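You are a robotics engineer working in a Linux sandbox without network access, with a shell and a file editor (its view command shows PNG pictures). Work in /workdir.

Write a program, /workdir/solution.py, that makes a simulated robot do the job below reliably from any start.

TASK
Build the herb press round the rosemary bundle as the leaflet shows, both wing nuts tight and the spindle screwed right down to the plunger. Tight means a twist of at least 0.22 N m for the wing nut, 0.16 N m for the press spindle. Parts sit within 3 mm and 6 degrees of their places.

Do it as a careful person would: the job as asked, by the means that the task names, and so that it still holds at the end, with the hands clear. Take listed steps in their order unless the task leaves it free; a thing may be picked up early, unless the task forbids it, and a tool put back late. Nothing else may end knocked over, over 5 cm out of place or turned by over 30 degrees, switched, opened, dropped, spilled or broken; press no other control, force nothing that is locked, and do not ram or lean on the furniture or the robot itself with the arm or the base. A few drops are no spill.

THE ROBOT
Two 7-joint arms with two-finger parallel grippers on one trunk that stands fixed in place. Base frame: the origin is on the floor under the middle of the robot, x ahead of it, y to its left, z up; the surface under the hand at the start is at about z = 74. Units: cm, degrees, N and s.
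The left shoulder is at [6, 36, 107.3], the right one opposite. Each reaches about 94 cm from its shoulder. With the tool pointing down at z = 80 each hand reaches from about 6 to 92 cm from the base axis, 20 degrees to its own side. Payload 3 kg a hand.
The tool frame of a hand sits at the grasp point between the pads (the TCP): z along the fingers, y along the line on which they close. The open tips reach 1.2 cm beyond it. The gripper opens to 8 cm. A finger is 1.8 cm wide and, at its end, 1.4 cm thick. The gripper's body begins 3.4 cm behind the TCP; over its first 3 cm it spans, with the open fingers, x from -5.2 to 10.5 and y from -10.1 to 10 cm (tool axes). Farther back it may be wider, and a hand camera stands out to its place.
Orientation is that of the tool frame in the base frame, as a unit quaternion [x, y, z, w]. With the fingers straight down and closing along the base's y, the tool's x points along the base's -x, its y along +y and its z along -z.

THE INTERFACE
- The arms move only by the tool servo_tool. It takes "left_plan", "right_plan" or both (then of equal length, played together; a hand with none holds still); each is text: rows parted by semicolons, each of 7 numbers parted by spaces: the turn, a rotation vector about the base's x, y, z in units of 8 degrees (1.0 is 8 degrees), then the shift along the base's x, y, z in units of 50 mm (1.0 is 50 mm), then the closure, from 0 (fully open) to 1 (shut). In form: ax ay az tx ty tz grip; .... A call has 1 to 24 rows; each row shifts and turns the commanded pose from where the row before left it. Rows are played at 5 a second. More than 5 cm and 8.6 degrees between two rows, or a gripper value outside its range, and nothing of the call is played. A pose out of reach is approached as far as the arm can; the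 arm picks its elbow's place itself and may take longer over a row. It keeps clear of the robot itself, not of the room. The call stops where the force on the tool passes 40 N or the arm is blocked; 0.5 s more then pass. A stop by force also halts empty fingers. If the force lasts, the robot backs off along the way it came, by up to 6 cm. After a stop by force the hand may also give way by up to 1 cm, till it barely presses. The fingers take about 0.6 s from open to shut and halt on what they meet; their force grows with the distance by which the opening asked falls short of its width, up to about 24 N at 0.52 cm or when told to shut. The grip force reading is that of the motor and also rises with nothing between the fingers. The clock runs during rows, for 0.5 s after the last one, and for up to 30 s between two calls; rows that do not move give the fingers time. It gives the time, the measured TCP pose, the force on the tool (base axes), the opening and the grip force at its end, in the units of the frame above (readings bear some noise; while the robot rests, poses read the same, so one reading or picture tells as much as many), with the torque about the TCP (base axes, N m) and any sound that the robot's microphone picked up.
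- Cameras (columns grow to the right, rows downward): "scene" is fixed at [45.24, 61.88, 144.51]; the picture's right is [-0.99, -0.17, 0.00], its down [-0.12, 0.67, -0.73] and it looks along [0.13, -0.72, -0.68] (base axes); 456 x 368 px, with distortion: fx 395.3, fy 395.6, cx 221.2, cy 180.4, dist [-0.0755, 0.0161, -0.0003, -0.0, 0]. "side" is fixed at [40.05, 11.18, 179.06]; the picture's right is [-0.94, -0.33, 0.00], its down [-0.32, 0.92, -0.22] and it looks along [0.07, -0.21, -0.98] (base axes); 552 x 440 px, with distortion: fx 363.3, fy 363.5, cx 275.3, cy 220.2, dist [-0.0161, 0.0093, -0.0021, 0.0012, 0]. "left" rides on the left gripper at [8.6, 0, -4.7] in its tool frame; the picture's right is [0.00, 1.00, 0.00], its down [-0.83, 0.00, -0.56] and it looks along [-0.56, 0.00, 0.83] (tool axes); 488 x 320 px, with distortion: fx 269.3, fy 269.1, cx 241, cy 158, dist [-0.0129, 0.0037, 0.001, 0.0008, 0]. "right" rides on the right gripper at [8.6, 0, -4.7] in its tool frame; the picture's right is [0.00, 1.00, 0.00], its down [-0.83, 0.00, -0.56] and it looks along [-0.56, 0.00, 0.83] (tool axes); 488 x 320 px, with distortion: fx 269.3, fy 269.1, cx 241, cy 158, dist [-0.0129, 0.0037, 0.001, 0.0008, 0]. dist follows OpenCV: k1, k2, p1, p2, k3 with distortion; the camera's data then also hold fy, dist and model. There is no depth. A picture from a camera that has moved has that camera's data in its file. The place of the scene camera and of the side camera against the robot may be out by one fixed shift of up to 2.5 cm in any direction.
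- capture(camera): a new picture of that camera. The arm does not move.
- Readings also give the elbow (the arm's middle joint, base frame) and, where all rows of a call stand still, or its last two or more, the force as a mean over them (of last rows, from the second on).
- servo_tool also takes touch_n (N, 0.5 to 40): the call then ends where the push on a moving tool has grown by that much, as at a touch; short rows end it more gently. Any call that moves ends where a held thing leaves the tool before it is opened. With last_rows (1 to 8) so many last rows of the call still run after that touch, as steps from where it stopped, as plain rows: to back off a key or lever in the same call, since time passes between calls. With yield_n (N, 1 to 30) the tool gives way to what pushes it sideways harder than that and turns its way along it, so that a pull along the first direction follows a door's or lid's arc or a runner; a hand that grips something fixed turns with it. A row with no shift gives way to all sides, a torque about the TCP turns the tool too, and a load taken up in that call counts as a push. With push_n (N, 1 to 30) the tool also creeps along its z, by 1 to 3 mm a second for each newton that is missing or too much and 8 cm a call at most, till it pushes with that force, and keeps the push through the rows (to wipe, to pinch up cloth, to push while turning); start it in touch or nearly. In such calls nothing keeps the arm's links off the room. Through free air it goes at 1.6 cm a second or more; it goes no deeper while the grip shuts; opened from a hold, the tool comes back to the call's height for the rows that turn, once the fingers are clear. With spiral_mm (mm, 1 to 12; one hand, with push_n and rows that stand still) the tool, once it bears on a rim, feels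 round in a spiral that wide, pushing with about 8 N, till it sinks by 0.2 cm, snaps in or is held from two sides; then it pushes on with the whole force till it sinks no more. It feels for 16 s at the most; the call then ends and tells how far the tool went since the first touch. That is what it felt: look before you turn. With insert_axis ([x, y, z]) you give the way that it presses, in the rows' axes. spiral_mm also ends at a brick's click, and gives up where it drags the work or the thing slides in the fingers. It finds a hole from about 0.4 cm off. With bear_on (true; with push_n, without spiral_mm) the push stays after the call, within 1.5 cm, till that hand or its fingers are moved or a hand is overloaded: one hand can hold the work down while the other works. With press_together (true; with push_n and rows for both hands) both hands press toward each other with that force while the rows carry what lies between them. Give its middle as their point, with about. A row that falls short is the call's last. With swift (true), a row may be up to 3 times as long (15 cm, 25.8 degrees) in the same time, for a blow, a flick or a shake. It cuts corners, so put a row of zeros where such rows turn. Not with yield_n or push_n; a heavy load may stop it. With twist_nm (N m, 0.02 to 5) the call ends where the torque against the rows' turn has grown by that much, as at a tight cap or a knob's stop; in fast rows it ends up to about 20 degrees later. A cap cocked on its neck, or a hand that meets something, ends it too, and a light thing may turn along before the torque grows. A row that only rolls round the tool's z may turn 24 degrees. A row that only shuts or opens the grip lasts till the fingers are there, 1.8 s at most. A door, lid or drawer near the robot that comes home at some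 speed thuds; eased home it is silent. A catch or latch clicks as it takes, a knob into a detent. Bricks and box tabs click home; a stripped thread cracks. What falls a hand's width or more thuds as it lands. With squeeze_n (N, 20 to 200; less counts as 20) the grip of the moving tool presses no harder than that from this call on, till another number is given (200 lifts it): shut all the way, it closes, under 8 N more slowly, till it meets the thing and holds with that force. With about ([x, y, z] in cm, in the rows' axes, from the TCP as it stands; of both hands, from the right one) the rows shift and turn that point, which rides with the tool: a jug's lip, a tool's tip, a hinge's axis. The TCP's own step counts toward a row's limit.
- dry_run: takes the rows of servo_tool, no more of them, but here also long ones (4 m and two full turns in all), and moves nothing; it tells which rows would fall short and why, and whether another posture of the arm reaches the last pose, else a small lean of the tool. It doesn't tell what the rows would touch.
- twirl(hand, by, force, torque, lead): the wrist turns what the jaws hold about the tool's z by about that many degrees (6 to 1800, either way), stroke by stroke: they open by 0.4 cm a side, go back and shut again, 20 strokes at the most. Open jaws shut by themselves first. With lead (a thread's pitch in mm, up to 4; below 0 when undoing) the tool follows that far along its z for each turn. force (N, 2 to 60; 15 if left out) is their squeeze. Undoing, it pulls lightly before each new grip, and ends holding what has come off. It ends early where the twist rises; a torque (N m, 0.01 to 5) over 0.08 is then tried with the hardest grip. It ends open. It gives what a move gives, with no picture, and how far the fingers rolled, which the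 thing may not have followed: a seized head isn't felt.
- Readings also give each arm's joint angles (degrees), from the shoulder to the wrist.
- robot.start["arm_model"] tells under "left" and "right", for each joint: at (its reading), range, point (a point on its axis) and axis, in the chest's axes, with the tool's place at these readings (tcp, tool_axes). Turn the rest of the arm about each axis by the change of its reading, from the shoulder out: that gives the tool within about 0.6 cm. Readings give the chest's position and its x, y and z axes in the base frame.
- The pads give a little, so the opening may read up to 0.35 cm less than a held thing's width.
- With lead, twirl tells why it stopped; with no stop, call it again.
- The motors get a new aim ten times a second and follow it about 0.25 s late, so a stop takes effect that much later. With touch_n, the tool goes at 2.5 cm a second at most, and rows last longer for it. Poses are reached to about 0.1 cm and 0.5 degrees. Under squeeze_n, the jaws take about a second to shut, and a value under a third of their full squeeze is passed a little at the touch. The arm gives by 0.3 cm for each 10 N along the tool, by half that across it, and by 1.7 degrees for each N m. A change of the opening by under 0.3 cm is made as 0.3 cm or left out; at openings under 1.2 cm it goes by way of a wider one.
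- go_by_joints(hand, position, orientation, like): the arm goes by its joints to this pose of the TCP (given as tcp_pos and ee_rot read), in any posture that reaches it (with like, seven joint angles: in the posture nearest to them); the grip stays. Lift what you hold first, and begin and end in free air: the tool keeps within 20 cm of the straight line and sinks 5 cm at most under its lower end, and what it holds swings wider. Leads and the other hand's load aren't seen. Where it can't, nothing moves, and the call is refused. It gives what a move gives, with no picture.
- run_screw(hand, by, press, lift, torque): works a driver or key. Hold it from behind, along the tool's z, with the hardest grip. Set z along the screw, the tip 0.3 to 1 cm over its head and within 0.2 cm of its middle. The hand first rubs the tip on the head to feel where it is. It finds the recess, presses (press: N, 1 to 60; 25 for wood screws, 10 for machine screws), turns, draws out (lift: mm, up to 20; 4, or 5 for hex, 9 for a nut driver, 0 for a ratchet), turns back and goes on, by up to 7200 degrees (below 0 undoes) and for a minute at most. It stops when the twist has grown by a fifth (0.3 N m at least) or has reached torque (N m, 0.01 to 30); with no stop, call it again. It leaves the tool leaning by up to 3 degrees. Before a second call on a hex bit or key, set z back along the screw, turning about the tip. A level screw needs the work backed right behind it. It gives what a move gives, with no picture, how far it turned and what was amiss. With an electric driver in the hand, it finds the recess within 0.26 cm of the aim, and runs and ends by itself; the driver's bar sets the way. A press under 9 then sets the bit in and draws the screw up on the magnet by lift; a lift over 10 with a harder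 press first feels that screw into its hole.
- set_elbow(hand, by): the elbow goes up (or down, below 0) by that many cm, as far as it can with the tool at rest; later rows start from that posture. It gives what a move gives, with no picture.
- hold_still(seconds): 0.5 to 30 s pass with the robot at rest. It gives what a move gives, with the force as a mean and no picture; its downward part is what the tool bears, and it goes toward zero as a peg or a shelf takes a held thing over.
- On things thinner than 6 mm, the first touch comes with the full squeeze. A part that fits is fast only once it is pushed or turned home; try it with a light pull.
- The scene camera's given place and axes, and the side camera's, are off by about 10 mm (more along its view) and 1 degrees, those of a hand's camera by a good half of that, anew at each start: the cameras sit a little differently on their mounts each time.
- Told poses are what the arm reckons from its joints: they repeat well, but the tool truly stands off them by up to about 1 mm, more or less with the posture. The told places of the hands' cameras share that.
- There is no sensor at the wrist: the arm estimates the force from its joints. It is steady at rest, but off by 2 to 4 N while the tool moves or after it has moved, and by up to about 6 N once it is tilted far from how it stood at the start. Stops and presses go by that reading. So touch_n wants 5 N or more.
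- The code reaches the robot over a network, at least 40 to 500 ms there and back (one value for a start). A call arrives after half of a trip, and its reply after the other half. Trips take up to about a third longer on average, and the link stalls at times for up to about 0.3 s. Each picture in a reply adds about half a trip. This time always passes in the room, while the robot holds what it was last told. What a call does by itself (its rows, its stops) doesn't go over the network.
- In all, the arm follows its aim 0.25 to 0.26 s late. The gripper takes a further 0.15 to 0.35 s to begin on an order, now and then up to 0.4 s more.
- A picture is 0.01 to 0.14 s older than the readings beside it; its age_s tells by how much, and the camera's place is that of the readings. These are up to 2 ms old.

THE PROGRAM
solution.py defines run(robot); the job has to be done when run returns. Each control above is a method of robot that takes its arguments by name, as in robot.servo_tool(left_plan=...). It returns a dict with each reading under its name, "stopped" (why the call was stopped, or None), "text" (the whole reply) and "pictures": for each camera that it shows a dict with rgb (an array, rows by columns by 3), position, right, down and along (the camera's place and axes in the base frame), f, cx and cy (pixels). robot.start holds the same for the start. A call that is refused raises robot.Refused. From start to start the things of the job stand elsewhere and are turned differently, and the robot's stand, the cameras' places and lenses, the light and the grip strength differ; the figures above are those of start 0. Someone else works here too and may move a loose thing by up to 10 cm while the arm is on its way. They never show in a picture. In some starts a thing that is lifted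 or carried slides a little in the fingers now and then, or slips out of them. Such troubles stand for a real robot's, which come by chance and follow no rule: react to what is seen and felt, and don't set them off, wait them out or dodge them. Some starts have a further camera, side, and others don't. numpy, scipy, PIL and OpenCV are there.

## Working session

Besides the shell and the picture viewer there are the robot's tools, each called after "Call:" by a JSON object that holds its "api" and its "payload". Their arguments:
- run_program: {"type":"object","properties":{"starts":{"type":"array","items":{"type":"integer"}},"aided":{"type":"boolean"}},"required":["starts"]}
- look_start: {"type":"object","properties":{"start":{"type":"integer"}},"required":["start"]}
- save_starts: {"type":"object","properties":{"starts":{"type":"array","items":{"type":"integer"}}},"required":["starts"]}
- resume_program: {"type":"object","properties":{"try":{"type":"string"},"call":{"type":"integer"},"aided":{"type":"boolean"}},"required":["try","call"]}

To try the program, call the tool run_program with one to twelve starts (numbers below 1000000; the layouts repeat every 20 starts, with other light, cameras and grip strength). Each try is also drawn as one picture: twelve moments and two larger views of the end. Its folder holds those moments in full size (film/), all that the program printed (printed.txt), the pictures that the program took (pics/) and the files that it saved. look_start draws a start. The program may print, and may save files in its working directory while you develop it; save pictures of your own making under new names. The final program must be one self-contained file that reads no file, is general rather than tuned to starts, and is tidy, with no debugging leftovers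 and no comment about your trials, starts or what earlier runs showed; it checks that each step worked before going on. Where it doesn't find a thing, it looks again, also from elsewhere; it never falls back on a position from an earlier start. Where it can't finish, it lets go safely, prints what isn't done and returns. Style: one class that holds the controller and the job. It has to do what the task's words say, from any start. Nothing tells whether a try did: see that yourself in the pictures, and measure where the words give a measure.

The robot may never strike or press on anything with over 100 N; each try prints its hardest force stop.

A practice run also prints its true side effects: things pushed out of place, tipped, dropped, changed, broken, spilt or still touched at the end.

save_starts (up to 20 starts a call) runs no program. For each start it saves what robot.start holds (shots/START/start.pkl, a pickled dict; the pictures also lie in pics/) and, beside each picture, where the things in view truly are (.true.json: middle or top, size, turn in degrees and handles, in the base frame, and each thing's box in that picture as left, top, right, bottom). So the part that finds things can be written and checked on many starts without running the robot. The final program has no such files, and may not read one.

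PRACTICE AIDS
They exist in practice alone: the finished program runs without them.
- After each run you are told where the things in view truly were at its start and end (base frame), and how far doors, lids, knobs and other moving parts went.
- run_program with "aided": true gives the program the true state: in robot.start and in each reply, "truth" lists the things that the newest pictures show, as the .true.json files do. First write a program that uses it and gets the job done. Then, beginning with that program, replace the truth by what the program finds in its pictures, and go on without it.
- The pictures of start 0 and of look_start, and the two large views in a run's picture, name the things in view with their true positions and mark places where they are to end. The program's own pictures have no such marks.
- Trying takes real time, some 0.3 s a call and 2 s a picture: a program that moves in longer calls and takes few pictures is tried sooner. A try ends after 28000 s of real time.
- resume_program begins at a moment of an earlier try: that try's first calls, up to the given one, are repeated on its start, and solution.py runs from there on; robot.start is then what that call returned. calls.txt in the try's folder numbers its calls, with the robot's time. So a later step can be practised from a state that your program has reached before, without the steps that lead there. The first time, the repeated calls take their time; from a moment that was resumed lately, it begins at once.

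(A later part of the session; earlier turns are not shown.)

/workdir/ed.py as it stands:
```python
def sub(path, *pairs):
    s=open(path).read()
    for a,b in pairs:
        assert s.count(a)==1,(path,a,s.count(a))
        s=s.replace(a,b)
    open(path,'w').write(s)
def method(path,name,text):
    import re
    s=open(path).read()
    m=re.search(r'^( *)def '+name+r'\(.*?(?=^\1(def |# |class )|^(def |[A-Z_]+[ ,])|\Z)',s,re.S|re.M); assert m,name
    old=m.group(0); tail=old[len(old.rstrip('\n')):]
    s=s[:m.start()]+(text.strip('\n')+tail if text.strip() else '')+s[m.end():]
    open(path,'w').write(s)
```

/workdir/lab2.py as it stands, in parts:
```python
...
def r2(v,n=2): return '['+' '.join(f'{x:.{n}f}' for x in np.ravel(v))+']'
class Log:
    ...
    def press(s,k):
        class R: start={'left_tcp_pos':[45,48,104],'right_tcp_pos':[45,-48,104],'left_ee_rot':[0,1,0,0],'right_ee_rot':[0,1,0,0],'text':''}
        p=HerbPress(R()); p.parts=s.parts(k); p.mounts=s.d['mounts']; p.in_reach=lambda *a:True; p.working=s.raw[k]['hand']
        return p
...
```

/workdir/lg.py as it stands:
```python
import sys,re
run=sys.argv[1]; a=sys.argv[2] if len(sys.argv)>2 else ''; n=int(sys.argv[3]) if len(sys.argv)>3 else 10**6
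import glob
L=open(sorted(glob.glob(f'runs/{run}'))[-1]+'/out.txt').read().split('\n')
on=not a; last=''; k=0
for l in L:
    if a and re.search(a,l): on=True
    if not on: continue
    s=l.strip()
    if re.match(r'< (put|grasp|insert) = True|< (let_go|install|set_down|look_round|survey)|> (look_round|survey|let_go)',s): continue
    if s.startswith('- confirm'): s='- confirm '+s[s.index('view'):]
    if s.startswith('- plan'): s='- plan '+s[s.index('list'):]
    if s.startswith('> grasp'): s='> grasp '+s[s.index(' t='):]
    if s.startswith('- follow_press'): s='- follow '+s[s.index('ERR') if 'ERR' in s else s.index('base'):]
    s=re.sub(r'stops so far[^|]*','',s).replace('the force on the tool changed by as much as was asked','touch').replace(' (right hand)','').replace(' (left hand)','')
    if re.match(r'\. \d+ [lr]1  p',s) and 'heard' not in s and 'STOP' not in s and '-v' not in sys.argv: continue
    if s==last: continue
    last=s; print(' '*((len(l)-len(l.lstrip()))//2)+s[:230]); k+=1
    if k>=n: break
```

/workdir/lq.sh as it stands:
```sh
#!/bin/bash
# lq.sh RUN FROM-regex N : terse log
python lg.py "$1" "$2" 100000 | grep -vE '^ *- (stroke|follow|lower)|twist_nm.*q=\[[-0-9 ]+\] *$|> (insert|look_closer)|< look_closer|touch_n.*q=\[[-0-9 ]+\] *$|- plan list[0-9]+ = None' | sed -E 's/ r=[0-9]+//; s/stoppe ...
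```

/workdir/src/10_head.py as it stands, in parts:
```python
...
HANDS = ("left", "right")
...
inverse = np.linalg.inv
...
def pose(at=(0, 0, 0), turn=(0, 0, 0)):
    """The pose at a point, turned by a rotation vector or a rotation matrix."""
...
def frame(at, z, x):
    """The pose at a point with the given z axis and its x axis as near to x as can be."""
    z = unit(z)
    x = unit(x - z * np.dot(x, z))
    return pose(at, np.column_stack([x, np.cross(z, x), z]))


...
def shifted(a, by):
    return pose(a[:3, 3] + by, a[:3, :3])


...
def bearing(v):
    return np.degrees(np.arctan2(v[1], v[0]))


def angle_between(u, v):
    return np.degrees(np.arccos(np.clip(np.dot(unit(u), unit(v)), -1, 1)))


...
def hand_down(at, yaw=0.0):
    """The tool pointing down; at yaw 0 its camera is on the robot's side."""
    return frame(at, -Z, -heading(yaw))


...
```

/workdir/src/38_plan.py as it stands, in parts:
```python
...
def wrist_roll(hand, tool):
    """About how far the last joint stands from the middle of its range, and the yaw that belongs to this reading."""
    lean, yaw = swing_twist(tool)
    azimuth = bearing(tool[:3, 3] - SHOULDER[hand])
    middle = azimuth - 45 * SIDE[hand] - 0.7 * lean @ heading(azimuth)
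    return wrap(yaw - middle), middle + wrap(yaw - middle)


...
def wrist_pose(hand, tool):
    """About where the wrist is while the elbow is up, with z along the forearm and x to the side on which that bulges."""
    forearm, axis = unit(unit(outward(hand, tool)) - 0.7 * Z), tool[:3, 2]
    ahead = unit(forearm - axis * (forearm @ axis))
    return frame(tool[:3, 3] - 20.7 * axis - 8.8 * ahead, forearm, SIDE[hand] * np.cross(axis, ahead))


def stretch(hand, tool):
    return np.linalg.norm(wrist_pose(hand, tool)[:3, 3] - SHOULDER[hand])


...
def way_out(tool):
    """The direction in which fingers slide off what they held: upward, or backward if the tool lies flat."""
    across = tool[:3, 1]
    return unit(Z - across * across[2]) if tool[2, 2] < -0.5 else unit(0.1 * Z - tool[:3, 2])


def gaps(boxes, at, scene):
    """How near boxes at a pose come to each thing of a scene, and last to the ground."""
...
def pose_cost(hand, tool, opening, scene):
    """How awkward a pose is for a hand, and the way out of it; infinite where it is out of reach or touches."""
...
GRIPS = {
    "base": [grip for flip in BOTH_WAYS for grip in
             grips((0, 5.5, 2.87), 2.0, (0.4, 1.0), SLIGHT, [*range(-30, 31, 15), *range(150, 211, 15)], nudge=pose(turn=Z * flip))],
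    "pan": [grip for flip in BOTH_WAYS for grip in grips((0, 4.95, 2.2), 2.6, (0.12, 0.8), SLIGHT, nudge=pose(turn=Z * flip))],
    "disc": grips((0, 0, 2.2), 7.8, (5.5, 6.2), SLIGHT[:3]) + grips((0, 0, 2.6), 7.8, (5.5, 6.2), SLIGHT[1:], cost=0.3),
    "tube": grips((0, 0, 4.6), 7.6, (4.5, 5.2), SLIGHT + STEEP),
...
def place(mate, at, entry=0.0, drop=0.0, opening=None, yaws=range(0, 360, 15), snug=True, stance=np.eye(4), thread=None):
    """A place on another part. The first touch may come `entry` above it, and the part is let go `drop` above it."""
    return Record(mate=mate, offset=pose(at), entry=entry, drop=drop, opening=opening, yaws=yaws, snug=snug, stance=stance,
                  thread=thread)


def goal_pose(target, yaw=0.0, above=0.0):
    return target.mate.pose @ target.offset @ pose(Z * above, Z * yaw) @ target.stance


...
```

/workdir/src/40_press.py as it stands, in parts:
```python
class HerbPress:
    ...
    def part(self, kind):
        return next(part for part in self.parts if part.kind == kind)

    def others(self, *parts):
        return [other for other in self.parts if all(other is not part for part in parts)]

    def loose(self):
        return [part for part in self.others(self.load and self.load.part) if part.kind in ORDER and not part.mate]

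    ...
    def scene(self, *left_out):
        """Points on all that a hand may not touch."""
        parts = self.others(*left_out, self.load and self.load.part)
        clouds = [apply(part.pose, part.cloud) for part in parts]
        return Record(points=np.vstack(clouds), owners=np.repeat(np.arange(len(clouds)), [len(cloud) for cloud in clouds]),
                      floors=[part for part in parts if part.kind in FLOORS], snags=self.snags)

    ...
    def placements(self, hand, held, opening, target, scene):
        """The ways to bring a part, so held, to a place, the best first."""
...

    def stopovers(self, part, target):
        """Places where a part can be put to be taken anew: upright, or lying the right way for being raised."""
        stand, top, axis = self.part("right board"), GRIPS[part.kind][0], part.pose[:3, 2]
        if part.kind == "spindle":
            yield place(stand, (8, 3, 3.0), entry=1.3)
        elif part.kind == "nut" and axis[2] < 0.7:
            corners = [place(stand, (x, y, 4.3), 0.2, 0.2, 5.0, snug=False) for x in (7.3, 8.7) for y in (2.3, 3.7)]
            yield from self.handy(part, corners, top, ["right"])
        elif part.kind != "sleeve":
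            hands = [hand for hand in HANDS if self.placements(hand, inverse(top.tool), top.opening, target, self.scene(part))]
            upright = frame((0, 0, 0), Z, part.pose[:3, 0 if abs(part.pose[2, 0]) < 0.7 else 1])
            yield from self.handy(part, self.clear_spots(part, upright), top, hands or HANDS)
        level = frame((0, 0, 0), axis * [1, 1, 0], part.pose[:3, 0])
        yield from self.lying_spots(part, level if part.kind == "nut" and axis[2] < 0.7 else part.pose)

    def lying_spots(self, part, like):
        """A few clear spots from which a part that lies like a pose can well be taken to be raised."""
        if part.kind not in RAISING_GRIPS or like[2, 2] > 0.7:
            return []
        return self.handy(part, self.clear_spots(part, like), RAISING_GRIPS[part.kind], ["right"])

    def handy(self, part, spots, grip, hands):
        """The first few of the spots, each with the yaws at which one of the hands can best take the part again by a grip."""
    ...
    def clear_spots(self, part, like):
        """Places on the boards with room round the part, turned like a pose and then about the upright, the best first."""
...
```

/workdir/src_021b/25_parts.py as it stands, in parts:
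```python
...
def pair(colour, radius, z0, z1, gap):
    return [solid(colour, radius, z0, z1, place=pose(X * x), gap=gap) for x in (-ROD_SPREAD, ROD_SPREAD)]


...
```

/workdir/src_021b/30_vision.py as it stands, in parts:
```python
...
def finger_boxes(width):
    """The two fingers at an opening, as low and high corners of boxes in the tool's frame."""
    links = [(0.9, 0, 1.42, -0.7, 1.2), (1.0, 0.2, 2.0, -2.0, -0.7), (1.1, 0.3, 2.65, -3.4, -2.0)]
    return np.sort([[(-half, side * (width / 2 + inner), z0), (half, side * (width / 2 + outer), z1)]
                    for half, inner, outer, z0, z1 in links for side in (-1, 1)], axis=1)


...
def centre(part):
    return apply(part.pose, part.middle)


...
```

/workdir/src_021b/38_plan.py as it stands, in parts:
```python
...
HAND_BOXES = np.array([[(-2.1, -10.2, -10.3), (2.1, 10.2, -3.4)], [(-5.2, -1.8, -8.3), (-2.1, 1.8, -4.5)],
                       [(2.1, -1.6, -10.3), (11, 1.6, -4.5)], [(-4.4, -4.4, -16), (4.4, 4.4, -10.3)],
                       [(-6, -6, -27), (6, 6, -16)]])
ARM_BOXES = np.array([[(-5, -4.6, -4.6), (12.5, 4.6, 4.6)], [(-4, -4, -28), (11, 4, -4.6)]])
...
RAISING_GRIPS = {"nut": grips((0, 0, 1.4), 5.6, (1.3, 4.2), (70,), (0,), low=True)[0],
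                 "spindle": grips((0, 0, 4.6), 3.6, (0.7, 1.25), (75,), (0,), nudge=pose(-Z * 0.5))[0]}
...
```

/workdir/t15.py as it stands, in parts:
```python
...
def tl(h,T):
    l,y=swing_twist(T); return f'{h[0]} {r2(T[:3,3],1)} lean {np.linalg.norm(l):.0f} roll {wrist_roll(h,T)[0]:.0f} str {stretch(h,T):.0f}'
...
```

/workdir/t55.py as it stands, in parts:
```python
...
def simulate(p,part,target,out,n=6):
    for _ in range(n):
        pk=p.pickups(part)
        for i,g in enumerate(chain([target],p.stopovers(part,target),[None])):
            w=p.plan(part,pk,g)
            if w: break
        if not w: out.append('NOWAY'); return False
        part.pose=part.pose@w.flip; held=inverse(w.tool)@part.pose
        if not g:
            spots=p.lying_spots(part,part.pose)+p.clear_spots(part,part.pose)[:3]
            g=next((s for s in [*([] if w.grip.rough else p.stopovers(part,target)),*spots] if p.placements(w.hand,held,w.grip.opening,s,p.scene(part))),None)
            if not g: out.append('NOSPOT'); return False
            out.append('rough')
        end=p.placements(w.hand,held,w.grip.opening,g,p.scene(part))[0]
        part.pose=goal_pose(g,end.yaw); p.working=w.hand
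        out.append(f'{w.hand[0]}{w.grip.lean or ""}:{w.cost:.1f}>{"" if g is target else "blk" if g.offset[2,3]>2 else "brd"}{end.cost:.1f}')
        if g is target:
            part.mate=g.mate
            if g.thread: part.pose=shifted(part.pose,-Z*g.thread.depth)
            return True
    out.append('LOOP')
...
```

```bash
cd /workdir && cat t40.py | head -40; cat > t56.py <<'EOF'
from lab2 import *
from t15 import tl
L=Log('018_start116'); p=L.press(16); c=p.part('crossbar'); print(r2(centre(c)),angle_between(c.pose[:3,2],Z),r2(c.pose[:3,:3]))
L=Log('021_start205'); p=L.press(66); nut=[q for q in p.loose() if q.kind=='nut'][0]; stand=p.part('right board')
for q in p.parts: print(q.kind,r2(centre(q),1),'%.0f'%bearing(q.pose[:,0]))
g=RAISING_GRIPS['nut']; scene=p.scene(nut); names=[q.kind for q in p.others(nut)]+['ground']
T=place(stand,(7.3,3.7,4.3),0.2,0.2,5.0,snug=False)
for lean in (70,90):
  held=inverse(pose((0,0,1.4),Y*lean)@hand_down((0,0,0)))
  for yaw in range(0,360,15):
    tool=goal_pose(T,yaw,0.2)@inverse(held); c=pose_cost('right',tool,5,scene)
    arm=np.min([gaps(ARM_BOXES,wrist_pose('right',shifted(tool,k*way_out(tool))),scene) for k in (0,7)],axis=0); h=gaps(HAND_BOXES,tool,scene); f=gaps(finger_boxes(5),tool,scene)
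    if abs(wrist_roll('right',tool)[0])<140: print(yaw,tl('right',tool),'az %.0f'%bearing(tool[:,2]),'%.1f'%c,'arm',names[arm.argmin()],'%.1f'%arm.min(),'hand',names[h.argmin()],'%.1f'%h.min(),'fing',names[f.argmin()],'%.1f'%f.min())
EOF
python t56.py
```

```text
from t39 import *
def plot(p,extra=(),sc=6):
    im=np.full((int(60*sc),int(130*sc),3),255,np.uint8)
    px=lambda P:np.column_stack([(65-P[:,1])*sc,(100-P[:,0])*sc]).astype(int)
    for q in p.parts:
        for u in px(apply(q.pose,q.cloud)): cv2.circle(im,tuple(map(int,u)),1,(0,0,0) if q.kind in FLOORS else (200,0,0),-1)
    for P in extra:
        for u in px(P): cv2.circle(im,tuple(map(int,u)),1,(0,0,255),-1)
    for h in HANDS:
        c=px(SHOULDER[h][None])[0]; cv2.circle(im,tuple(map(int,c)),int(77*sc),(0,160,0),1)
    return im
if __name__=='__main__':
  ims=[]
  for s in (15,3,10,7):
    p=truth_press(s); b=p.part('base'); sh=p.wanted_shift()
    ims.append(label(plot(p,[apply(b.pose,b.cloud)+sh]),s))
  tile(ims,2,'lay')
[49.56 -16.28 75.52] 27.647775338933098 [0.13 -0.88 -0.46 0.99 0.11 0.06 -0.00 -0.46 0.89]
base [58.7 -14.1 81.5] 140
left board [58.9 15.4 74.4] 78
right board [60.9 -42.1 76.1] -87
pan [58.7 -14.1 77.2] 5
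disc [58.7 -14.1 77.1] -9
bundle [58.7 -14.1 79.7] 66
plunger [58.7 -14.1 83.9] -9
tube [58.7 -14.1 80.2] -10
sleeve [64.7 -19.1 81.1] 6
sleeve [52.7 -9.1 81.1] 19
crossbar [58.7 -14.1 87.5] 140
spindle [65.9 -56.1 76.0] -105
nut [54.8 -39.3 81.6] -101
nut [64.7 -19.1 89.1] 100
leaflet [91.8 -5.8 87.0] -4
0 r [65.0 -49.2 79.9] lean 70 roll -72 str 63 az 93 inf arm base 3.0 hand spindle 0.0 fing right board 0.4
15 r [65.0 -49.2 79.9] lean 70 roll -62 str 68 az 108 inf arm base 3.0 hand spindle 0.0 fing right board 0.4
30 r [65.0 -49.2 79.9] lean 70 roll -55 str 72 az 123 inf arm base 3.0 hand spindle 0.0 fing right board 0.4
45 r [65.0 -49.2 79.9] lean 70 roll -50 str 75 az 138 inf arm base 3.0 hand spindle 0.2 fing spindle 0.2
60 r [65.0 -49.2 79.9] lean 70 roll -47 str 77 az 153 inf arm base 3.0 hand spindle 1.5 fing spindle 0.0
75 r [65.0 -49.2 79.9] lean 70 roll -45 str 78 az 168 inf arm base 3.0 hand ground 1.8 fing spindle 0.4
90 r [65.0 -49.2 79.9] lean 70 roll -43 str 77 az -177 inf arm leaflet 2.8 hand ground 1.8 fing spindle 0.4
105 r [65.0 -49.2 79.9] lean 70 roll -39 str 75 az -162 inf arm leaflet 0.0 hand ground 1.8 fing right board 0.4
120 r [65.0 -49.2 79.9] lean 70 roll -34 str 72 az -147 inf arm leaflet 1.0 hand leaflet 0.0 fing right board 0.4
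135 r [65.0 -49.2 79.9] lean 70 roll -27 str 67 az -132 inf arm crossbar 0.0 hand leaflet 0.3 fing right board 0.4
150 r [65.0 -49.2 79.9] lean 70 roll -17 str 63 az -117 inf arm base 0.0 hand right board 0.7 fing right board 0.4
165 r [65.0 -49.2 79.9] lean 70 roll -3 str 58 az -102 inf arm base 0.0 hand right board 0.8 fing right board 0.5
180 r [65.0 -49.2 79.9] lean 70 roll 14 str 53 az -87 inf arm base 3.0 hand right board 1.3 fing right board 0.4
195 r [65.0 -49.2 79.9] lean 70 roll 34 str 49 az -72 inf arm base 3.0 hand ground 1.8 fing right board 0.4
210 r [65.0 -49.2 79.9] lean 70 roll 57 str 46 az -57 inf arm base 3.0 hand ground 1.8 fing right board 0.4
225 r [65.0 -49.2 79.9] lean 70 roll 82 str 44 az -42 inf arm base 3.0 hand right board 1.6 fing right board 0.4
240 r [65.0 -49.2 79.9] lean 70 roll 109 str 45 az -27 inf arm base 3.0 hand right board 1.5 fing spindle 0.2
255 r [65.0 -49.2 79.9] lean 70 roll 137 str 46 az -12 inf arm base 3.0 hand right board 1.5 fing spindle 0.4
315 r [65.0 -49.2 79.9] lean 70 roll -121 str 49 az 48 inf arm base 3.0 hand spindle 0.0 fing right board 0.9
330 r [65.0 -49.2 79.9] lean 70 roll -101 str 54 az 63 inf arm base 3.0 hand spindle 0.0 fing right board 0.7
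345 r [65.0 -49.2 79.9] lean 70 roll -85 str 58 az 78 inf arm base 3.0 hand spindle 0.0 fing right board 0.5
0 r [65.0 -49.2 79.9] lean 90 roll -58 str 67 az 93 inf arm base 3.0 hand ground -0.1 fing right board 0.6
15 r [65.0 -49.2 79.9] lean 90 roll -50 str 72 az 108 inf arm base 3.0 hand ground -0.1 fing spindle 0.2
30 r [65.0 -49.2 79.9] lean 90 roll -45 str 76 az 123 inf arm base 3.0 hand ground -0.1 fing spindle 0.0
45 r [65.0 -49.2 79.9] lean 90 roll -43 str 80 az 138 inf arm base 3.0 hand ground -0.1 fing spindle 0.0
60 r [65.0 -49.2 79.9] lean 90 roll -44 str 82 az 153 inf arm base 3.0 hand ground -0.1 fing spindle 0.0
75 r [65.0 -49.2 79.9] lean 90 roll -45 str 83 az 168 inf arm base 3.0 hand ground -0.1 fing spindle 0.3
90 r [65.0 -49.2 79.9] lean 90 roll -46 str 82 az -177 inf arm leaflet 1.0 hand ground -0.1 fing spindle 0.3
105 r [65.0 -49.2 79.9] lean 90 roll -46 str 80 az -162 inf arm leaflet 0.0 hand ground -0.1 fing right board 0.7
120 r [65.0 -49.2 79.9] lean 90 roll -44 str 76 az -147 inf arm ground -2.2 hand ground -0.9 fing right board 0.7
135 r [65.0 -49.2 79.9] lean 90 roll -39 str 71 az -132 inf arm ground -2.9 hand ground -0.9 fing right board 0.7
150 r [65.0 -49.2 79.9] lean 90 roll -30 str 66 az -117 inf arm ground -3.1 hand ground -0.9 fing right board 0.7
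165 r [65.0 -49.2 79.9] lean 90 roll -17 str 61 az -102 inf arm ground -3.4 hand ground -1.6 fing right board 0.7
180 r [65.0 -49.2 79.9] lean 90 roll 0 str 56 az -87 inf arm ground -2.3 hand ground -0.9 fing right board 0.6
195 r [65.0 -49.2 79.9] lean 90 roll 22 str 51 az -72 inf arm ground -2.9 hand ground -1.6 fing right board 0.7
210 r [65.0 -49.2 79.9] lean 90 roll 47 str 47 az -57 inf arm ground -1.2 hand ground -0.9 fing right board 0.7
225 r [65.0 -49.2 79.9] lean 90 roll 75 str 45 az -42 inf arm ground 0.7 hand ground -0.9 fing right board 0.6
240 r [65.0 -49.2 79.9] lean 90 roll 106 str 44 az -27 inf arm base 3.0 hand ground -0.9 fing spindle 0.3
255 r [65.0 -49.2 79.9] lean 90 roll 137 str 44 az -12 inf arm base 3.0 hand ground -0.9 fing spindle 0.2
300 r [65.0 -49.2 79.9] lean 90 roll -134 str 48 az 33 inf arm base 3.0 hand ground -0.9 fing spindle 0.0
315 r [65.0 -49.2 79.9] lean 90 roll -109 str 52 az 48 inf arm base 3.0 hand ground -0.1 fing spindle 0.3
330 r [65.0 -49.2 79.9] lean 90 roll -88 str 56 az 63 inf arm base 3.0 hand ground -0.1 fing right board 0.7
345 r [65.0 -49.2 79.9] lean 90 roll -71 str 62 az 78 inf arm base 3.0 hand ground -0.1 fing right board 0.7
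```

```bash
cd /workdir && python an.py '021_start214' '021_start200' '021_start201' '021_start203' '021_start208' '021_start210'; ./lq.sh 021_start214 'install nut' 75 230
```

```text
021_start214 
  base: el g el 
  bundle t198 n103: F g >tube 
  nut t375 n207: F el g >block el c- F c- g- F g >board g >block g >base screw+ F 
  nut t687 n373: F g >block i- p- F c- g- F g >block c- F F F g sd >board c- F g >board g- F g sd >board g >base screw+ F 
  spindle t1220 n646: F g sd >board c- F g >crossbar g screw+ F 
  end 1439.4 real 4057 []
021_start200 
  base: g FORCE35 
  tube t183 n82: g >disc SLIP93 p- F g >disc SLIP111 p- F g >disc 
  nut t461 n236: F g SLIP250 F el FORCE265 g >board g >block g >base screw+ F 
  nut t747 n374: F g >board g >block g >base screw+ F 
  spindle t1020 n510: c- g- F g >crossbar g screw+ F 
  end 1214.4 real 3643 []
021_start201 
  pan t35 n27: g >base i- el 
  tube t138 n76: F g >disc 
  bundle t177 n101: F g >tube 
  sleeve t246 n145: g >base el 
  nut t347 n206: F g- F el g >base screw+ F 
  nut t567 n318: F g >block g >base screw+ F 
  spindle t770 n424: F g >crossbar g screw+ F 
  end 962.5 real 3242 []
021_start203 
  base: el g 
  pan t111 n44: el g >base 
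  disc t154 n65: g >pan i- i- i- i- p- sd >board g >pan 
  nut t564 n291: F g- F g m- sd >board el m- p- >board m- p- >board m- p- >board m- p- >board m- p- >board m- p- F g >board g- F g m- sd >board p- >board p- >board p- >board m- p- >board m- p- >board p- F g >board g >block el g >base screw+ F 
  nut t1072 n545: F g >board g- F el g sd >board c- F g >board g- F g >block g >base screw+ F 
  spindle t1606 n793: F g >crossbar g screw+ F 
  end 1800.3 real 4835 []
021_start208 
  pan t47 n27: el c- g- F el g >base i- 
  tube t231 n104: F g >disc i- 
  sleeve t413 n196: g >base SLIP207 p- F g >base 
  nut t557 n265: F g >block SLIP284 p- F F g SLIP317 F el g SLIP333 F g >base screw+ F 
  nut t913 n415: F g >block g >base screw+ F 
  spindle t1156 n519: F g sd >board g >crossbar g screw+ F 
  end 1412.2 real 4130 []
021_start210 
  base: el g short37 el g el 
  bundle t219 n121: F g >tube 
  nut t378 n225: F g >board g >block el g >base screw+ F 
  nut t600 n349: F g >board g >block el g >base screw+ F 
  spindle t829 n474: c- g- F g >board g >crossbar g screw+ F 
  end 1025.5 real 3191 []
> install nut [62.02 -29.52 75.64] tilt 88.9 sc 0.56 ERR [0.02 -0.02 0.04] ttilt 90 yaw -15/-15 on base [-7.8 0.0 14.8] t=375.5 n=207
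 > find nut [62.02 -29.52 75.64] tilt 88.9 sc 0.56 ERR [0.02 -0.02 0.04] ttilt 90 yaw -15/-15 t=375.5 n=207
 < find = None nut [62.03 -29.51 75.63] tilt 89.4 sc 1.00 ERR [0.03 -0.01 0.03] ttilt 90 yaw -15/-15
 - plan list52 = way(r [61.9 -29.8 76.3] lean 19 roll 36 str 47 glean 70 at [0.0 0.0 1.4] cost 2.2)
 > grasp  t=389.5 n=216
  . 217 elbow right [24.5, -41.8, 133.62] q=[-31 23 34 128 -17 32 -51] t=393.9 ['right hand out of reach, approached as far as the arm can: row 1']
  - confirm view58 = True nut [62.02 -29.51 75.62] tilt 89.4 sc 1.00 ERR [0.02 -0.01 0.02] ttilt 90 yaw -15/-15 rate 1.16
  . 222 r1 {'squeeze_n': 200} p=[61.98, -29.86, 76.26] F=[-1.0, -1.5, -0.2] M=0.08 w=3.76 g=28.9 q=[35 126 -13 16 -70]
 - measure_load view59 = True nut [62.10 -29.52 81.59] tilt 89.2 sc 1.00 ERR [-0.00 -0.02 -0.01] ttilt 91 yaw -15/-15 held [-1.10 0.00 1.08] ax [0.94 0.00 -0.34] 1.13 []
 > put on right board [7.1 2.1 4.3] t=404.5 n=224
  . 226 elbow right [27.21, -41.61, 131.51] q=[-25 29 29 128 14 22 -88] t=406.5 ['right hand out of reach, approached as far as the arm can: row 1']
  - measure_load view60 = True nut [68.36 -40.08 81.82] tilt 0.2 sc 1.00 ERR [-0.04 -0.08 -0.08] ttilt 2 yaw -176/-176 held [-1.10 0.00 1.08] ax [0.94 0.00 -0.34] 1.17 []
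  - confirm view61 = False nut [68.29 -39.98 79.38] tilt 0.0 sc 1.00 ERR [1.09 -2.58 3.78] ttilt 90 yaw -176/-177 rate 0.21
 > find nut [68.29 -39.98 79.38] tilt 0.0 sc 0.00 ERR [1.09 -2.58 3.78] ttilt 90 yaw -176/-177 t=425.9 n=237
 < find = None nut [67.29 -38.37 75.58] tilt 89.8 sc 1.00 ERR [0.09 -0.97 -0.02] ttilt 90 yaw 4/-177
 - plan list12 = way(r [67.3 -38.5 76.0] lean 0 roll 71 str 54 glean 90 at [0.0 0.0 1.2] cost 5.2)
 > grasp  t=437.7 n=244
  - confirm view65 = False nut [67.29 -38.37 75.58] tilt 89.8 sc 1.00 ERR [0.09 -0.97 -0.02] ttilt 90 yaw 4/-177 rate 0.43
 < grasp = False
 > find nut [67.29 -38.37 75.58] tilt 89.8 sc 0.00 ERR [0.09 -0.97 -0.02] ttilt 90 yaw 4/-177 t=445.0 n=246
 < find = None nut [67.21 -37.38 75.61] tilt 89.1 sc 1.00 ERR [0.01 0.02 0.01] ttilt 90 yaw -177/-177
 - plan list20 = way(r [67.2 -37.1 76.0] lean 1 roll 50 str 53 glean -90 at [0.0 0.0 1.4] cost 3.2)
 > grasp  t=458.6 n=255
  - confirm view69 = True nut [67.23 -37.38 75.60] tilt 89.4 sc 1.00 ERR [0.03 0.02 -0.00] ttilt 90 yaw -177/-177 rate 1.08
  . 260 r1 {'squeeze_n': 200} p=[67.16, -37.06, 76.04] F=[-1.4, -0.9, -1.3] M=0.04 w=3.74 g=28.8 q=[16 110 -20 31 -82]
 - measure_load view70 = True nut [67.15 -37.42 81.63] tilt 89.4 sc 1.00 ERR [-0.05 0.08 0.03] ttilt 90 yaw -177/-176 held [1.40 -0.00 0.44] ax [-1.00 0.00 -0.00] 1.16 []
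 > put on right board [0.0 0.5 0.8] t=473.7 n=262
  - measure_load view71 = True nut [66.25 -32.96 78.44] tilt 89.8 sc 1.00 ERR [-0.05 0.04 -0.06] ttilt 90 yaw -132/-131 held [1.40 -0.00 0.44] ax [-1.00 0.00 -0.00] 1.02 []
  - confirm view72 = True nut [66.27 -32.88 75.64] tilt 90.0 sc 1.00 ERR [0.07 0.02 0.04] ttilt 90 yaw -131/-130 rate 0.91
 - plan list46 = way(r [66.0 -32.7 76.3] lean 20 roll -99 str 49 glean 70 at [0.0 0.0 1.4] cost 2.4)
 > grasp  t=486.2 n=274
  - confirm view73 = True nut [66.21 -32.82 75.64] tilt 90.0 sc 1.00 ERR [0.01 0.08 0.04] ttilt 90 yaw -131/-130 rate 1.0
  . 280 r1 {'squeeze_n': 200} p=[66.0, -32.6, 76.25] F=[-1.1, -1.1, -2.1] M=-0.12 w=3.74 g=29.2 q=[-23 122 -9 7 61]
 - measure_load view74 = True nut [66.18 -32.81 81.65] tilt 90.2 sc 1.00 ERR [-0.02 0.09 0.05] ttilt 90 yaw -130/-131 held [-1.10 -0.00 1.07] ax [0.94 -0.00 -0.34] 1.15 []
 > put on right board [7.1 2.1 4.3] t=503.1 n=282
  - measure_load view75 = True nut [68.21 -39.79 81.77] tilt 0.3 sc 1.00 ERR [0.01 -0.09 -0.03] ttilt 1 yaw 154/154 held [-1.10 -0.00 1.07] ax [0.94 -0.00 -0.34] 1.19 []
  - confirm view76 = True nut [68.25 -39.88 79.38] tilt 0.0 sc 1.00 ERR [-0.05 -0.08 -0.02] ttilt 0 yaw 154/154 rate 1.09
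 - plan list2 = way(r [68.2 -39.9 79.8] lean 0 roll -67 str 54 glean 0 at [0.0 0.0 1.6] cost 0.4)
 > grasp  t=519.5 n=295
  - confirm view77 = True nut [68.28 -39.85 79.38] tilt 0.0 sc 1.00 ERR [-0.02 -0.05 -0.02] ttilt 0 yaw 154/154 rate 1.09
  . 300 r1 {'squeeze_n': 200} p=[68.25, -39.87, 79.82] F=[-1.9, -0.3, 0.1] M=0.03 w=1.62 g=29.4 q=[-14 110 14 35 13]
 - measure_load view78 = True nut [68.21 -39.87 85.34] tilt 0.3 sc 1.00 ERR [0.01 -0.07 -0.06] ttilt 0 yaw 154/154 held [-0.00 0.00 1.55] ax [0.00 -0.00 -1.00] 1.01 []
 > put on base [-7.8 0.0 14.8] t=534.0 n=302
  - measure_load view79 = True nut [63.89 -10.33 92.57] tilt 0.1 sc 1.00 ERR [-0.01 0.07 -0.03] ttilt 0 yaw -64/-64 held [-0.00 0.00 1.55] ax [0.00 -0.00 -1.00] 1.13 []
    . 308 r9 {'touch_n': 6} p=[64.01, -10.53, 90.29] F=[-1.6, 0.3, -0.3] M=0.08 w=1.62 g=29.3 q=[10 108 -6 46 -89] STOP touch;
 > screw_down nut [64.04 -10.50 89.88] tilt 0.0 sc 1.00 ERR [0.04 0.00 -0.02] ttilt 0 yaw -63/-63 on base [-7.8 0.0 14.8] t=545.3 n=308
   . 358 r23 {'twist_nm': 0.42000000000000004} p=[63.98, -10.55, 89.96] F=[-1.2, -0.8, -1.1] M=0.21 w=1.51 g=29.3 q=[4 108 -3 45 -52] STOP the torque grew by the amount asked; the commanded pose is now the measured 
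   . 363 r18 {'twist_nm': 0.42000000000000004} p=[63.97, -10.55, 89.55] F=[0.5, 1.1, -0.5] M=0.28 w=1.6 g=28.7 q=[1 108 -0 45 -28] STOP the torque grew by the amount asked
 < screw_down = True nut [63.99 -10.58 89.07] tilt 0.0 sc 0.00 ERR [-0.01 -0.08 -0.03] ttilt 0 yaw -63/-95
 > find nut [63.99 -10.58 89.07] tilt 0.0 sc 0.00 ERR [-0.01 -0.08 -0.03] ttilt 0 yaw -63/-95 t=676.6 n=367
 < find = None nut [63.98 -10.54 89.05] tilt 0.0 sc 1.00 ERR [-0.02 -0.04 -0.05] ttilt 0 yaw 84/-95
> install nut [65.78 -24.72 75.65] tilt 89.6 sc 0.53 ERR [-0.02 -0.02 0.05] ttilt 90 yaw 48/48 on base [7.8 0.0 14.8] t=687.0 n=373
 > find nut [65.78 -24.72 75.65] tilt 89.6 sc 0.53 ERR [-0.02 -0.02 0.05] ttilt 90 yaw 48/48 t=687.0 n=373
 < find = None nut [65.77 -24.74 75.62] tilt 87.7 sc 1.00 ERR [-0.03 -0.04 0.02] ttilt 90 yaw 48/48
 - plan list52 = way(r [66.0 -25.0 76.2] lean 18 roll 92 str 57 glean 70 at [0.0 0.0 1.4] cost 3.0)
 > grasp  t=704.8 n=382
  - confirm view86 = True nut [65.77 -24.73 75.60] tilt 88.8 sc 1.00 ERR [-0.03 -0.03 -0.00] ttilt 90 yaw 48/48 rate 1.06
  . 387 r1 {'squeeze_n': 200} p=[66.04, -25.04, 76.27] F=[-0.5, -0.1, -0.7] M=0.08 w=3.76 g=28.8 q=[23 101 -4 48 -131]
 - measure_load view87 = True nut [65.83 -24.76 81.58] tilt 89.0 sc 1.00 ERR [0.03 -0.06 -0.02] ttilt 90 yaw 49/47 held [-1.11 0.00 1.09] ax [0.94 0.00 -0.34] 1.09 []
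 > put on right board [7.1 2.1 4.3] t=720.8 n=389
  - measure_load view88 = True nut [68.36 -39.97 81.83] tilt 0.4 sc 1.00 ERR [0.06 -0.07 0.03] ttilt 1 yaw -176/-176 held [-1.11 0.00 1.09] ax [0.94 0.00 -0.34] 1.18 []
    . 397 r5 {'touch_n': 6} p=[68.12, -40.63, 79.79] F=[0.8, -2.3, 2.0] M=0.16 w=2.45 g=0.0 q=[8 99 69 72 34] STOP touch;
  < insert = False
 < put = False
 > find nut [68.26 -39.96 79.46] tilt 0.0 sc 0.00 ERR [-0.74 -0.76 0.06] ttilt 2 yaw -176/-107 t=738.2 n=397
 < find = None nut [70.03 -41.39 77.07] tilt 94.7 sc 1.00 ERR [3.53 -4.19 1.47] ttilt 90 yaw -137/-161
 - plan list8 = way(r [69.8 -41.1 76.1] lean 5 roll 87 str 55 glean -90 at [0.0 0.0 1.4] cost 5.7)
 > grasp  t=749.7 n=404
  - confirm view92 = False nut [70.03 -41.39 77.07] tilt 94.7 sc 1.00 ERR [3.53 -4.19 1.47] ttilt 90 yaw -137/-161 rate 0.28
 < grasp = False
 > find nut [70.03 -41.39 77.07] tilt 94.7 sc 0.00 ERR [3.53 -4.19 1.47] ttilt 90 yaw -137/-161 t=757.6 n=406
 < find = None nut [66.49 -37.23 75.62] tilt 90.1 sc 1.00 ERR [-0.01 -0.03 0.02] ttilt 90 yaw -161/-161
 - plan list29 = way(r [66.4 -36.9 76.3] lean 20 roll -129 str 51 glean 70 at [0.0 0.0 1.4] cost 2.7)
 > grasp  t=799.2 n=427
  - confirm view102 = True nut [66.49 -37.22 75.60] tilt 90.2 sc 1.00 ERR [-0.01 -0.02 0.00] ttilt 90 yaw -161/-161 rate 1.03
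```

```bash
cd /workdir && python - <<'EOF'
from ed import *
P='src/40_press.py'
method(P,'stopovers','''
    def stopovers(self, part, target):
        """Places where a part can be put to be taken anew: upright, or lying the right way for being raised."""
        stand, top, axis, scene = self.part("right board"), GRIPS[part.kind][0], part.pose[:3, 2], self.scene(part)
        hands = [hand for hand in HANDS if self.placements(hand, inverse(top.tool), top.opening, target, scene)] or HANDS
        like = part.pose
        if part.kind == "spindle":
            yield place(stand, (8, 3, 3.0), entry=1.3)
        elif part.kind == "nut" and axis[2] < 0.7:
            like, held = frame((0, 0, 0), axis * [1, 1, 0], part.pose[:3, 0]), inverse(RAISING_GRIPS["nut"].tool)
            corners = self.handy(part, [ledge(stand, (x, y, 4.3)) for x in (7.3, 8.7) for y in (2.3, 3.7)], top, ["right"])
            corners = [spot for spot in corners if any(way.cost < 3 for way in self.placements("right", held, 5, spot, scene))]
            yield from corners or self.handy(part, [ledge(self.part("crossbar"), (x, 0, 1.4)) for x in (-3.6, 3.6)], top, hands)
        elif part.kind != "sleeve":
            upright = frame((0, 0, 0), Z, part.pose[:3, 0 if abs(part.pose[2, 0]) < 0.7 else 1])
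            yield from self.handy(part, self.clear_spots(part, upright), top, hands)
        yield from self.lying_spots(part, like)
''')
sub('src/38_plan.py',('''def goal_pose(''','''def ledge(mate, at):
    """A raised place on which a flat hand can stand a nut."""
    return place(mate, at, entry=0.3, drop=0.3, opening=5.0, snug=False)


def goal_pose('''))
sub('t55.py',('"blk" if g.offset[2,3]>2','"BAR" if g.mate.kind=="crossbar" else "blk" if g.offset[2,3]>2'))
EOF
timeout 575 python t55.py 021_start205 021_start215 021_start218 021_start207 018_start106 021_start200 | sed 's/.*|cro/cro/'
```

```text
cro r:0.2>0.3 |nut r70:2.4>BAR2.6 r:0.4>0.3 |nut r:0.0>0.3 |spi r75:3.1>0.7 18s
cro r:1.1>0.1 |nut r-90:1.9>brd0.5 r70:2.2>blk2.6 r:0.3>0.3 |nut r90:2.1>brd0.0 r90:1.8>brd0.0 r90:1.8>brd0.0 r90:1.8>brd0.0 r90:1.8>brd0.0 r90:1.8>brd0.0 LOOP |spi r90:4.4>0.9 28s
cro r:0.1>0.1 |nut r-106:3.2>brd1.1 r70:2.6>blk0.5 r:0.4>0.3 |nut r-90:2.8>brd0.6 r70:2.7>blk0.6 r:0.4>0.3 |spi rough r-75:4.7>brd0.4 r75:2.9>0.5 23s
cro r:1.1>0.1 |nut r70:3.6>blk2.0 r:0.3>0.3 |nut r-90:1.8>brd0.2 r70:3.1>blk1.9 r:0.4>0.4 |spi rough r-75:4.0>brd2.7 r75:3.3>0.3 20s
cro r:1.2>0.3 |nut r70:3.1>blk2.7 r:0.3>0.3 |nut r:0.3>0.4 |spi r90:4.4>blk2.5 r:0.0>0.1 14s
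cro r:1.0>0.2 |nut r90:1.9>brd0.1 r70:2.5>blk0.7 r:0.3>0.3 |nut r70:3.6>blk0.7 r:0.3>0.3 |spi r75:3.0>0.7 20s
```

```bash
cd /workdir && cat > t56.py <<'EOF'
from lab2 import *
from t15 import tl
L=Log(sys.argv[1]); p=L.press(len(L.raw)-1); nut=[q for q in p.loose() if q.kind=='nut'][0]; stand=p.part('right board')
for q in p.parts: print(q.kind,r2(centre(q),1),'%.0f'%bearing(q.pose[:,0]))
g=RAISING_GRIPS['nut']; scene=p.scene(nut); names=[q.kind for q in p.others(nut)]+['ground']
for x in (-3.6,3.6):
 T=ledge(p.part('crossbar'),(x,0,1.4))
 for lean in (70,90):
  held=inverse(pose((0,0,1.4),Y*lean)@hand_down((0,0,0)))
  for yaw in range(0,360,15):
    tool=goal_pose(T,yaw,0.3)@inverse(held); c=pose_cost('right',tool,5,scene)
    arm=np.min([gaps(ARM_BOXES,wrist_pose('right',shifted(tool,k*way_out(tool))),scene) for k in (0,7)],axis=0); h=gaps(HAND_BOXES,tool,scene); f=gaps(finger_boxes(5),tool,scene)
    if abs(wrist_roll('right',tool)[0])<140 and stretch('right',tool)<72: print(yaw,tl('right',tool),'az %.0f'%bearing(tool[:,2]),'%.1f'%c,'arm',names[arm.argmin()],'%.1f'%arm.min(),'hand',names[h.argmin()],'%.1f'%h.min(),'fing',names[f.argmin()],'%.1f'%f.min())
EOF
python t56.py 021_start215
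```

```text
base [63.3 7.9 81.4] 52
left board [75.8 37.4 74.4] 87
right board [75.7 -21.7 76.1] -97
pan [63.3 7.9 77.2] -129
disc [63.3 7.9 77.0] -36
bundle [63.3 7.9 79.7] 11
plunger [63.3 7.9 83.9] -5
tube [63.3 7.9 80.2] -95
sleeve [68.1 14.0 81.1] 8
sleeve [58.4 1.8 81.1] 51
crossbar [63.3 7.9 87.5] 52
spindle [75.4 -34.1 76.3] -126
nut [58.4 1.8 89.1] 107
nut [76.9 -29.0 79.4] 23
leaflet [105.9 -2.4 87.0] 1
60 r [61.0 5.0 89.7] lean 70 roll -17 str 69 az -68 inf arm base 3.0 hand base 0.5 fing nut 0.0
75 r [61.0 5.0 89.7] lean 70 roll -4 str 64 az -53 inf arm base 3.0 hand base 0.9 fing base 0.0
90 r [61.0 5.0 89.7] lean 70 roll 13 str 59 az -38 inf arm base 3.0 hand nut 1.8 fing base 0.0
105 r [61.0 5.0 89.7] lean 70 roll 33 str 55 az -23 inf arm base 3.0 hand nut 1.0 fing nut 0.0
120 r [61.0 5.0 89.7] lean 70 roll 55 str 52 az -8 inf arm base 3.0 hand nut 0.4 fing nut 0.0
135 r [61.0 5.0 89.7] lean 70 roll 81 str 50 az 7 inf arm base 3.0 hand nut 0.0 fing nut 0.0
150 r [61.0 5.0 89.7] lean 70 roll 107 str 51 az 22 inf arm base 3.0 hand base 0.0 fing nut 0.0
165 r [61.0 5.0 89.7] lean 70 roll 135 str 52 az 37 inf arm base 3.0 hand base 0.0 fing crossbar 0.8
225 r [61.0 5.0 89.7] lean 70 roll -122 str 55 az 97 inf arm base 3.0 hand nut 0.0 fing nut 0.0
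240 r [61.0 5.0 89.7] lean 70 roll -103 str 59 az 112 inf arm base 3.0 hand nut 0.0 fing nut 0.0
255 r [61.0 5.0 89.7] lean 70 roll -86 str 64 az 127 inf arm base 3.0 hand nut 0.7 fing nut 0.0
270 r [61.0 5.0 89.7] lean 70 roll -73 str 69 az 142 inf arm base 3.0 hand nut 1.8 fing base 0.0
60 r [61.0 5.0 89.7] lean 90 roll -31 str 72 az -68 inf arm base 3.0 hand base 0.0 fing nut 0.0
75 r [61.0 5.0 89.7] lean 90 roll -18 str 66 az -53 inf arm base 3.0 hand crossbar 0.0 fing base 0.0
90 r [61.0 5.0 89.7] lean 90 roll -1 str 61 az -38 inf arm base 3.0 hand nut 1.7 fing base 0.0
105 r [61.0 5.0 89.7] lean 90 roll 21 str 56 az -23 inf arm base 3.0 hand crossbar 0.5 fing base 0.0
120 r [61.0 5.0 89.7] lean 90 roll 46 str 52 az -8 inf arm base 3.0 hand crossbar 0.0 fing base 0.0
135 r [61.0 5.0 89.7] lean 90 roll 74 str 50 az 7 inf arm base 3.0 hand crossbar 0.0 fing base 0.0
150 r [61.0 5.0 89.7] lean 90 roll 104 str 49 az 22 inf arm base 3.0 hand base 0.0 fing nut 0.0
165 r [61.0 5.0 89.7] lean 90 roll 135 str 49 az 37 inf arm base 3.0 hand base 0.0 fing crossbar 0.7
210 r [61.0 5.0 89.7] lean 90 roll -135 str 52 az 82 inf arm base 3.0 hand base 0.0 fing nut 0.0
225 r [61.0 5.0 89.7] lean 90 roll -110 str 56 az 97 inf arm base 3.0 hand crossbar 0.0 fing base 0.0
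240 r [61.0 5.0 89.7] lean 90 roll -89 str 61 az 112 inf arm base 3.0 hand crossbar 0.0 fing base 0.0
255 r [61.0 5.0 89.7] lean 90 roll -72 str 66 az 127 inf arm base 3.0 hand nut 0.5 fing base 0.0
270 r [61.0 5.0 89.7] lean 90 roll -59 str 72 az 142 inf arm base 3.0 hand nut 1.7 fing base 0.0
75 r [65.5 10.7 89.7] lean 70 roll -5 str 71 az -53 inf arm base 3.0 hand crossbar 1.3 fing crossbar 0.0
90 r [65.5 10.7 89.7] lean 70 roll 11 str 66 az -38 inf arm base 3.0 hand nut 1.8 fing base 0.0
105 r [65.5 10.7 89.7] lean 70 roll 31 str 62 az -23 inf arm base 3.0 hand nut 0.0 fing base 0.0
120 r [65.5 10.7 89.7] lean 70 roll 53 str 59 az -8 inf arm base 3.0 hand nut 0.0 fing crossbar 0.4
135 r [65.5 10.7 89.7] lean 70 roll 78 str 57 az 7 inf arm base 3.0 hand nut 0.1 fing crossbar 0.4
150 r [65.5 10.7 89.7] lean 70 roll 105 str 58 az 22 inf arm base 3.0 hand crossbar 0.0 fing crossbar 0.5
165 r [65.5 10.7 89.7] lean 70 roll 132 str 59 az 37 inf arm base 3.0 hand crossbar 0.0 fing crossbar 0.8
225 r [65.5 10.7 89.7] lean 70 roll -125 str 61 az 97 inf arm base 3.0 hand nut 0.0 fing crossbar 0.4
240 r [65.5 10.7 89.7] lean 70 roll -104 str 65 az 112 inf arm base 3.0 hand nut 0.0 fing crossbar 0.5
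255 r [65.5 10.7 89.7] lean 70 roll -87 str 70 az 127 inf arm base 3.0 hand nut 0.3 fing base 0.0
90 r [65.5 10.7 89.7] lean 90 roll -3 str 68 az -38 inf arm base 3.0 hand nut 1.7 fing base 0.0
105 r [65.5 10.7 89.7] lean 90 roll 18 str 63 az -23 inf arm base 3.0 hand crossbar 0.0 fing base 0.0
120 r [65.5 10.7 89.7] lean 90 roll 43 str 59 az -8 inf arm base 3.0 hand base 0.0 fing crossbar 0.2
135 r [65.5 10.7 89.7] lean 90 roll 71 str 57 az 7 inf arm base 3.0 hand base 0.0 fing crossbar 0.2
150 r [65.5 10.7 89.7] lean 90 roll 101 str 56 az 22 inf arm base 3.0 hand base 0.0 fing crossbar 0.2
165 r [65.5 10.7 89.7] lean 90 roll 132 str 56 az 37 inf arm base 3.0 hand base 0.0 fing crossbar 0.6
210 r [65.5 10.7 89.7] lean 90 roll -138 str 58 az 82 inf arm base 3.0 hand base 0.0 fing crossbar 0.2
225 r [65.5 10.7 89.7] lean 90 roll -113 str 62 az 97 inf arm base 3.0 hand base 0.0 fing crossbar 0.2
240 r [65.5 10.7 89.7] lean 90 roll -91 str 67 az 112 inf arm base 3.0 hand base 0.0 fing crossbar 0.2
```

```bash
cd /workdir && python - <<'EOF'
from ed import *
P='src/40_press.py'
method(P,'stopovers','''
    def stopovers(self, part, target):
        """Places where a part can be put to be taken anew: upright, or lying the right way for being raised."""
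        top, axis, like = GRIPS[part.kind][0], part.pose[:3, 2], part.pose
        hands = [hand for hand in HANDS if self.placements(hand, inverse(top.tool), top.opening, target, self.scene(part))]
        if part.kind == "spindle":
            yield place(self.part("right board"), (8, 3, 3.0), entry=1.3)
        elif part.kind == "nut" and axis[2] < 0.7:
            like = frame((0, 0, 0), axis * [1, 1, 0], part.pose[:3, 0])
            yield from self.ledges(part, hands)
        elif part.kind != "sleeve":
            upright = frame((0, 0, 0), Z, part.pose[:3, 0 if abs(part.pose[2, 0]) < 0.7 else 1])
            yield from self.handy(part, self.clear_spots(part, upright), top, hands or HANDS)
        yield from self.lying_spots(part, like)

    def ledges(self, nut, hands):
        """The best of the raised places on which a flat hand can stand a nut: on the stand, else on the crossbar."""
        held, scene, found = inverse(RAISING_GRIPS["nut"].tool), self.scene(nut), []
        for mate, points, takers, risk in (("right board", product((7.3, 8.7), (2.3, 3.7), [4.3]), ["right"], 0),
                                           ("crossbar", [(-2.6, 0, 1.4), (2.6, 0, 1.4), (0, 0, 1.8)], hands or HANDS, 2)):
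            spots = [place(self.part(mate), at, entry=0.3, drop=0.3, opening=5.0, snug=False) for at in points]
            for spot in self.handy(nut, spots, GRIPS["nut"][0], takers):
                found += [(way.cost + risk, spot) for way in self.placements("right", held, 5.0, spot, scene)[:1]]
        found.sort(key=lambda pair: pair[0])
        return [spot for cost, spot in found if cost < found[0][0] + 1]
''')
sub('src/38_plan.py',('''def ledge(mate, at):
    """A raised place on which a flat hand can stand a nut."""
    return place(mate, at, entry=0.3, drop=0.3, opening=5.0, snug=False)


''',''))
sub('t55.py',('"BAR" if','f"BAR{g.offset[0,3]:.0f}/" if'))
EOF
timeout 575 python t55.py 021_start205 021_start215 021_start218 021_start207 018_start106 021_start200 | sed 's/.*|cro/cro/'
```

```text
cro r:1.1>0.1 |nut l70:6.8>BAR0/5.6 l:0.0>0.1 |nut r70:2.7>blk3.0 r:0.3>1.9 |spi r90:4.4>1.0 15s
cro r:0.2>0.3 |nut r70:2.4>BAR0/2.8 r:0.0>0.3 |nut r:0.0>0.3 |spi r75:3.1>0.7 19s
cro r:0.1>0.1 |nut r-106:3.2>brd1.1 r70:2.6>blk0.5 r:0.4>0.3 |nut r-90:2.8>brd0.6 r70:2.7>blk0.6 r:0.4>0.3 |spi rough r-75:4.7>brd0.4 r75:2.9>0.5 26s
cro r:1.1>0.1 |nut r70:3.6>blk1.1 r:0.3>0.3 |nut r-90:1.8>brd0.2 r70:3.1>blk2.1 r:0.3>0.4 |spi rough r-75:4.0>brd2.7 r75:3.3>0.3 22s
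cro r:1.2>0.3 |nut r70:3.1>blk1.7 r:0.3>0.3 |nut r:0.3>0.4 |spi r90:4.4>blk2.5 r:0.0>0.1 15s
cro r:1.0>0.2 |nut r90:1.9>brd0.1 r70:2.5>blk0.6 r:0.3>0.3 |nut r70:3.6>blk0.6 r:0.3>0.3 |spi r75:3.0>0.7 23s
```

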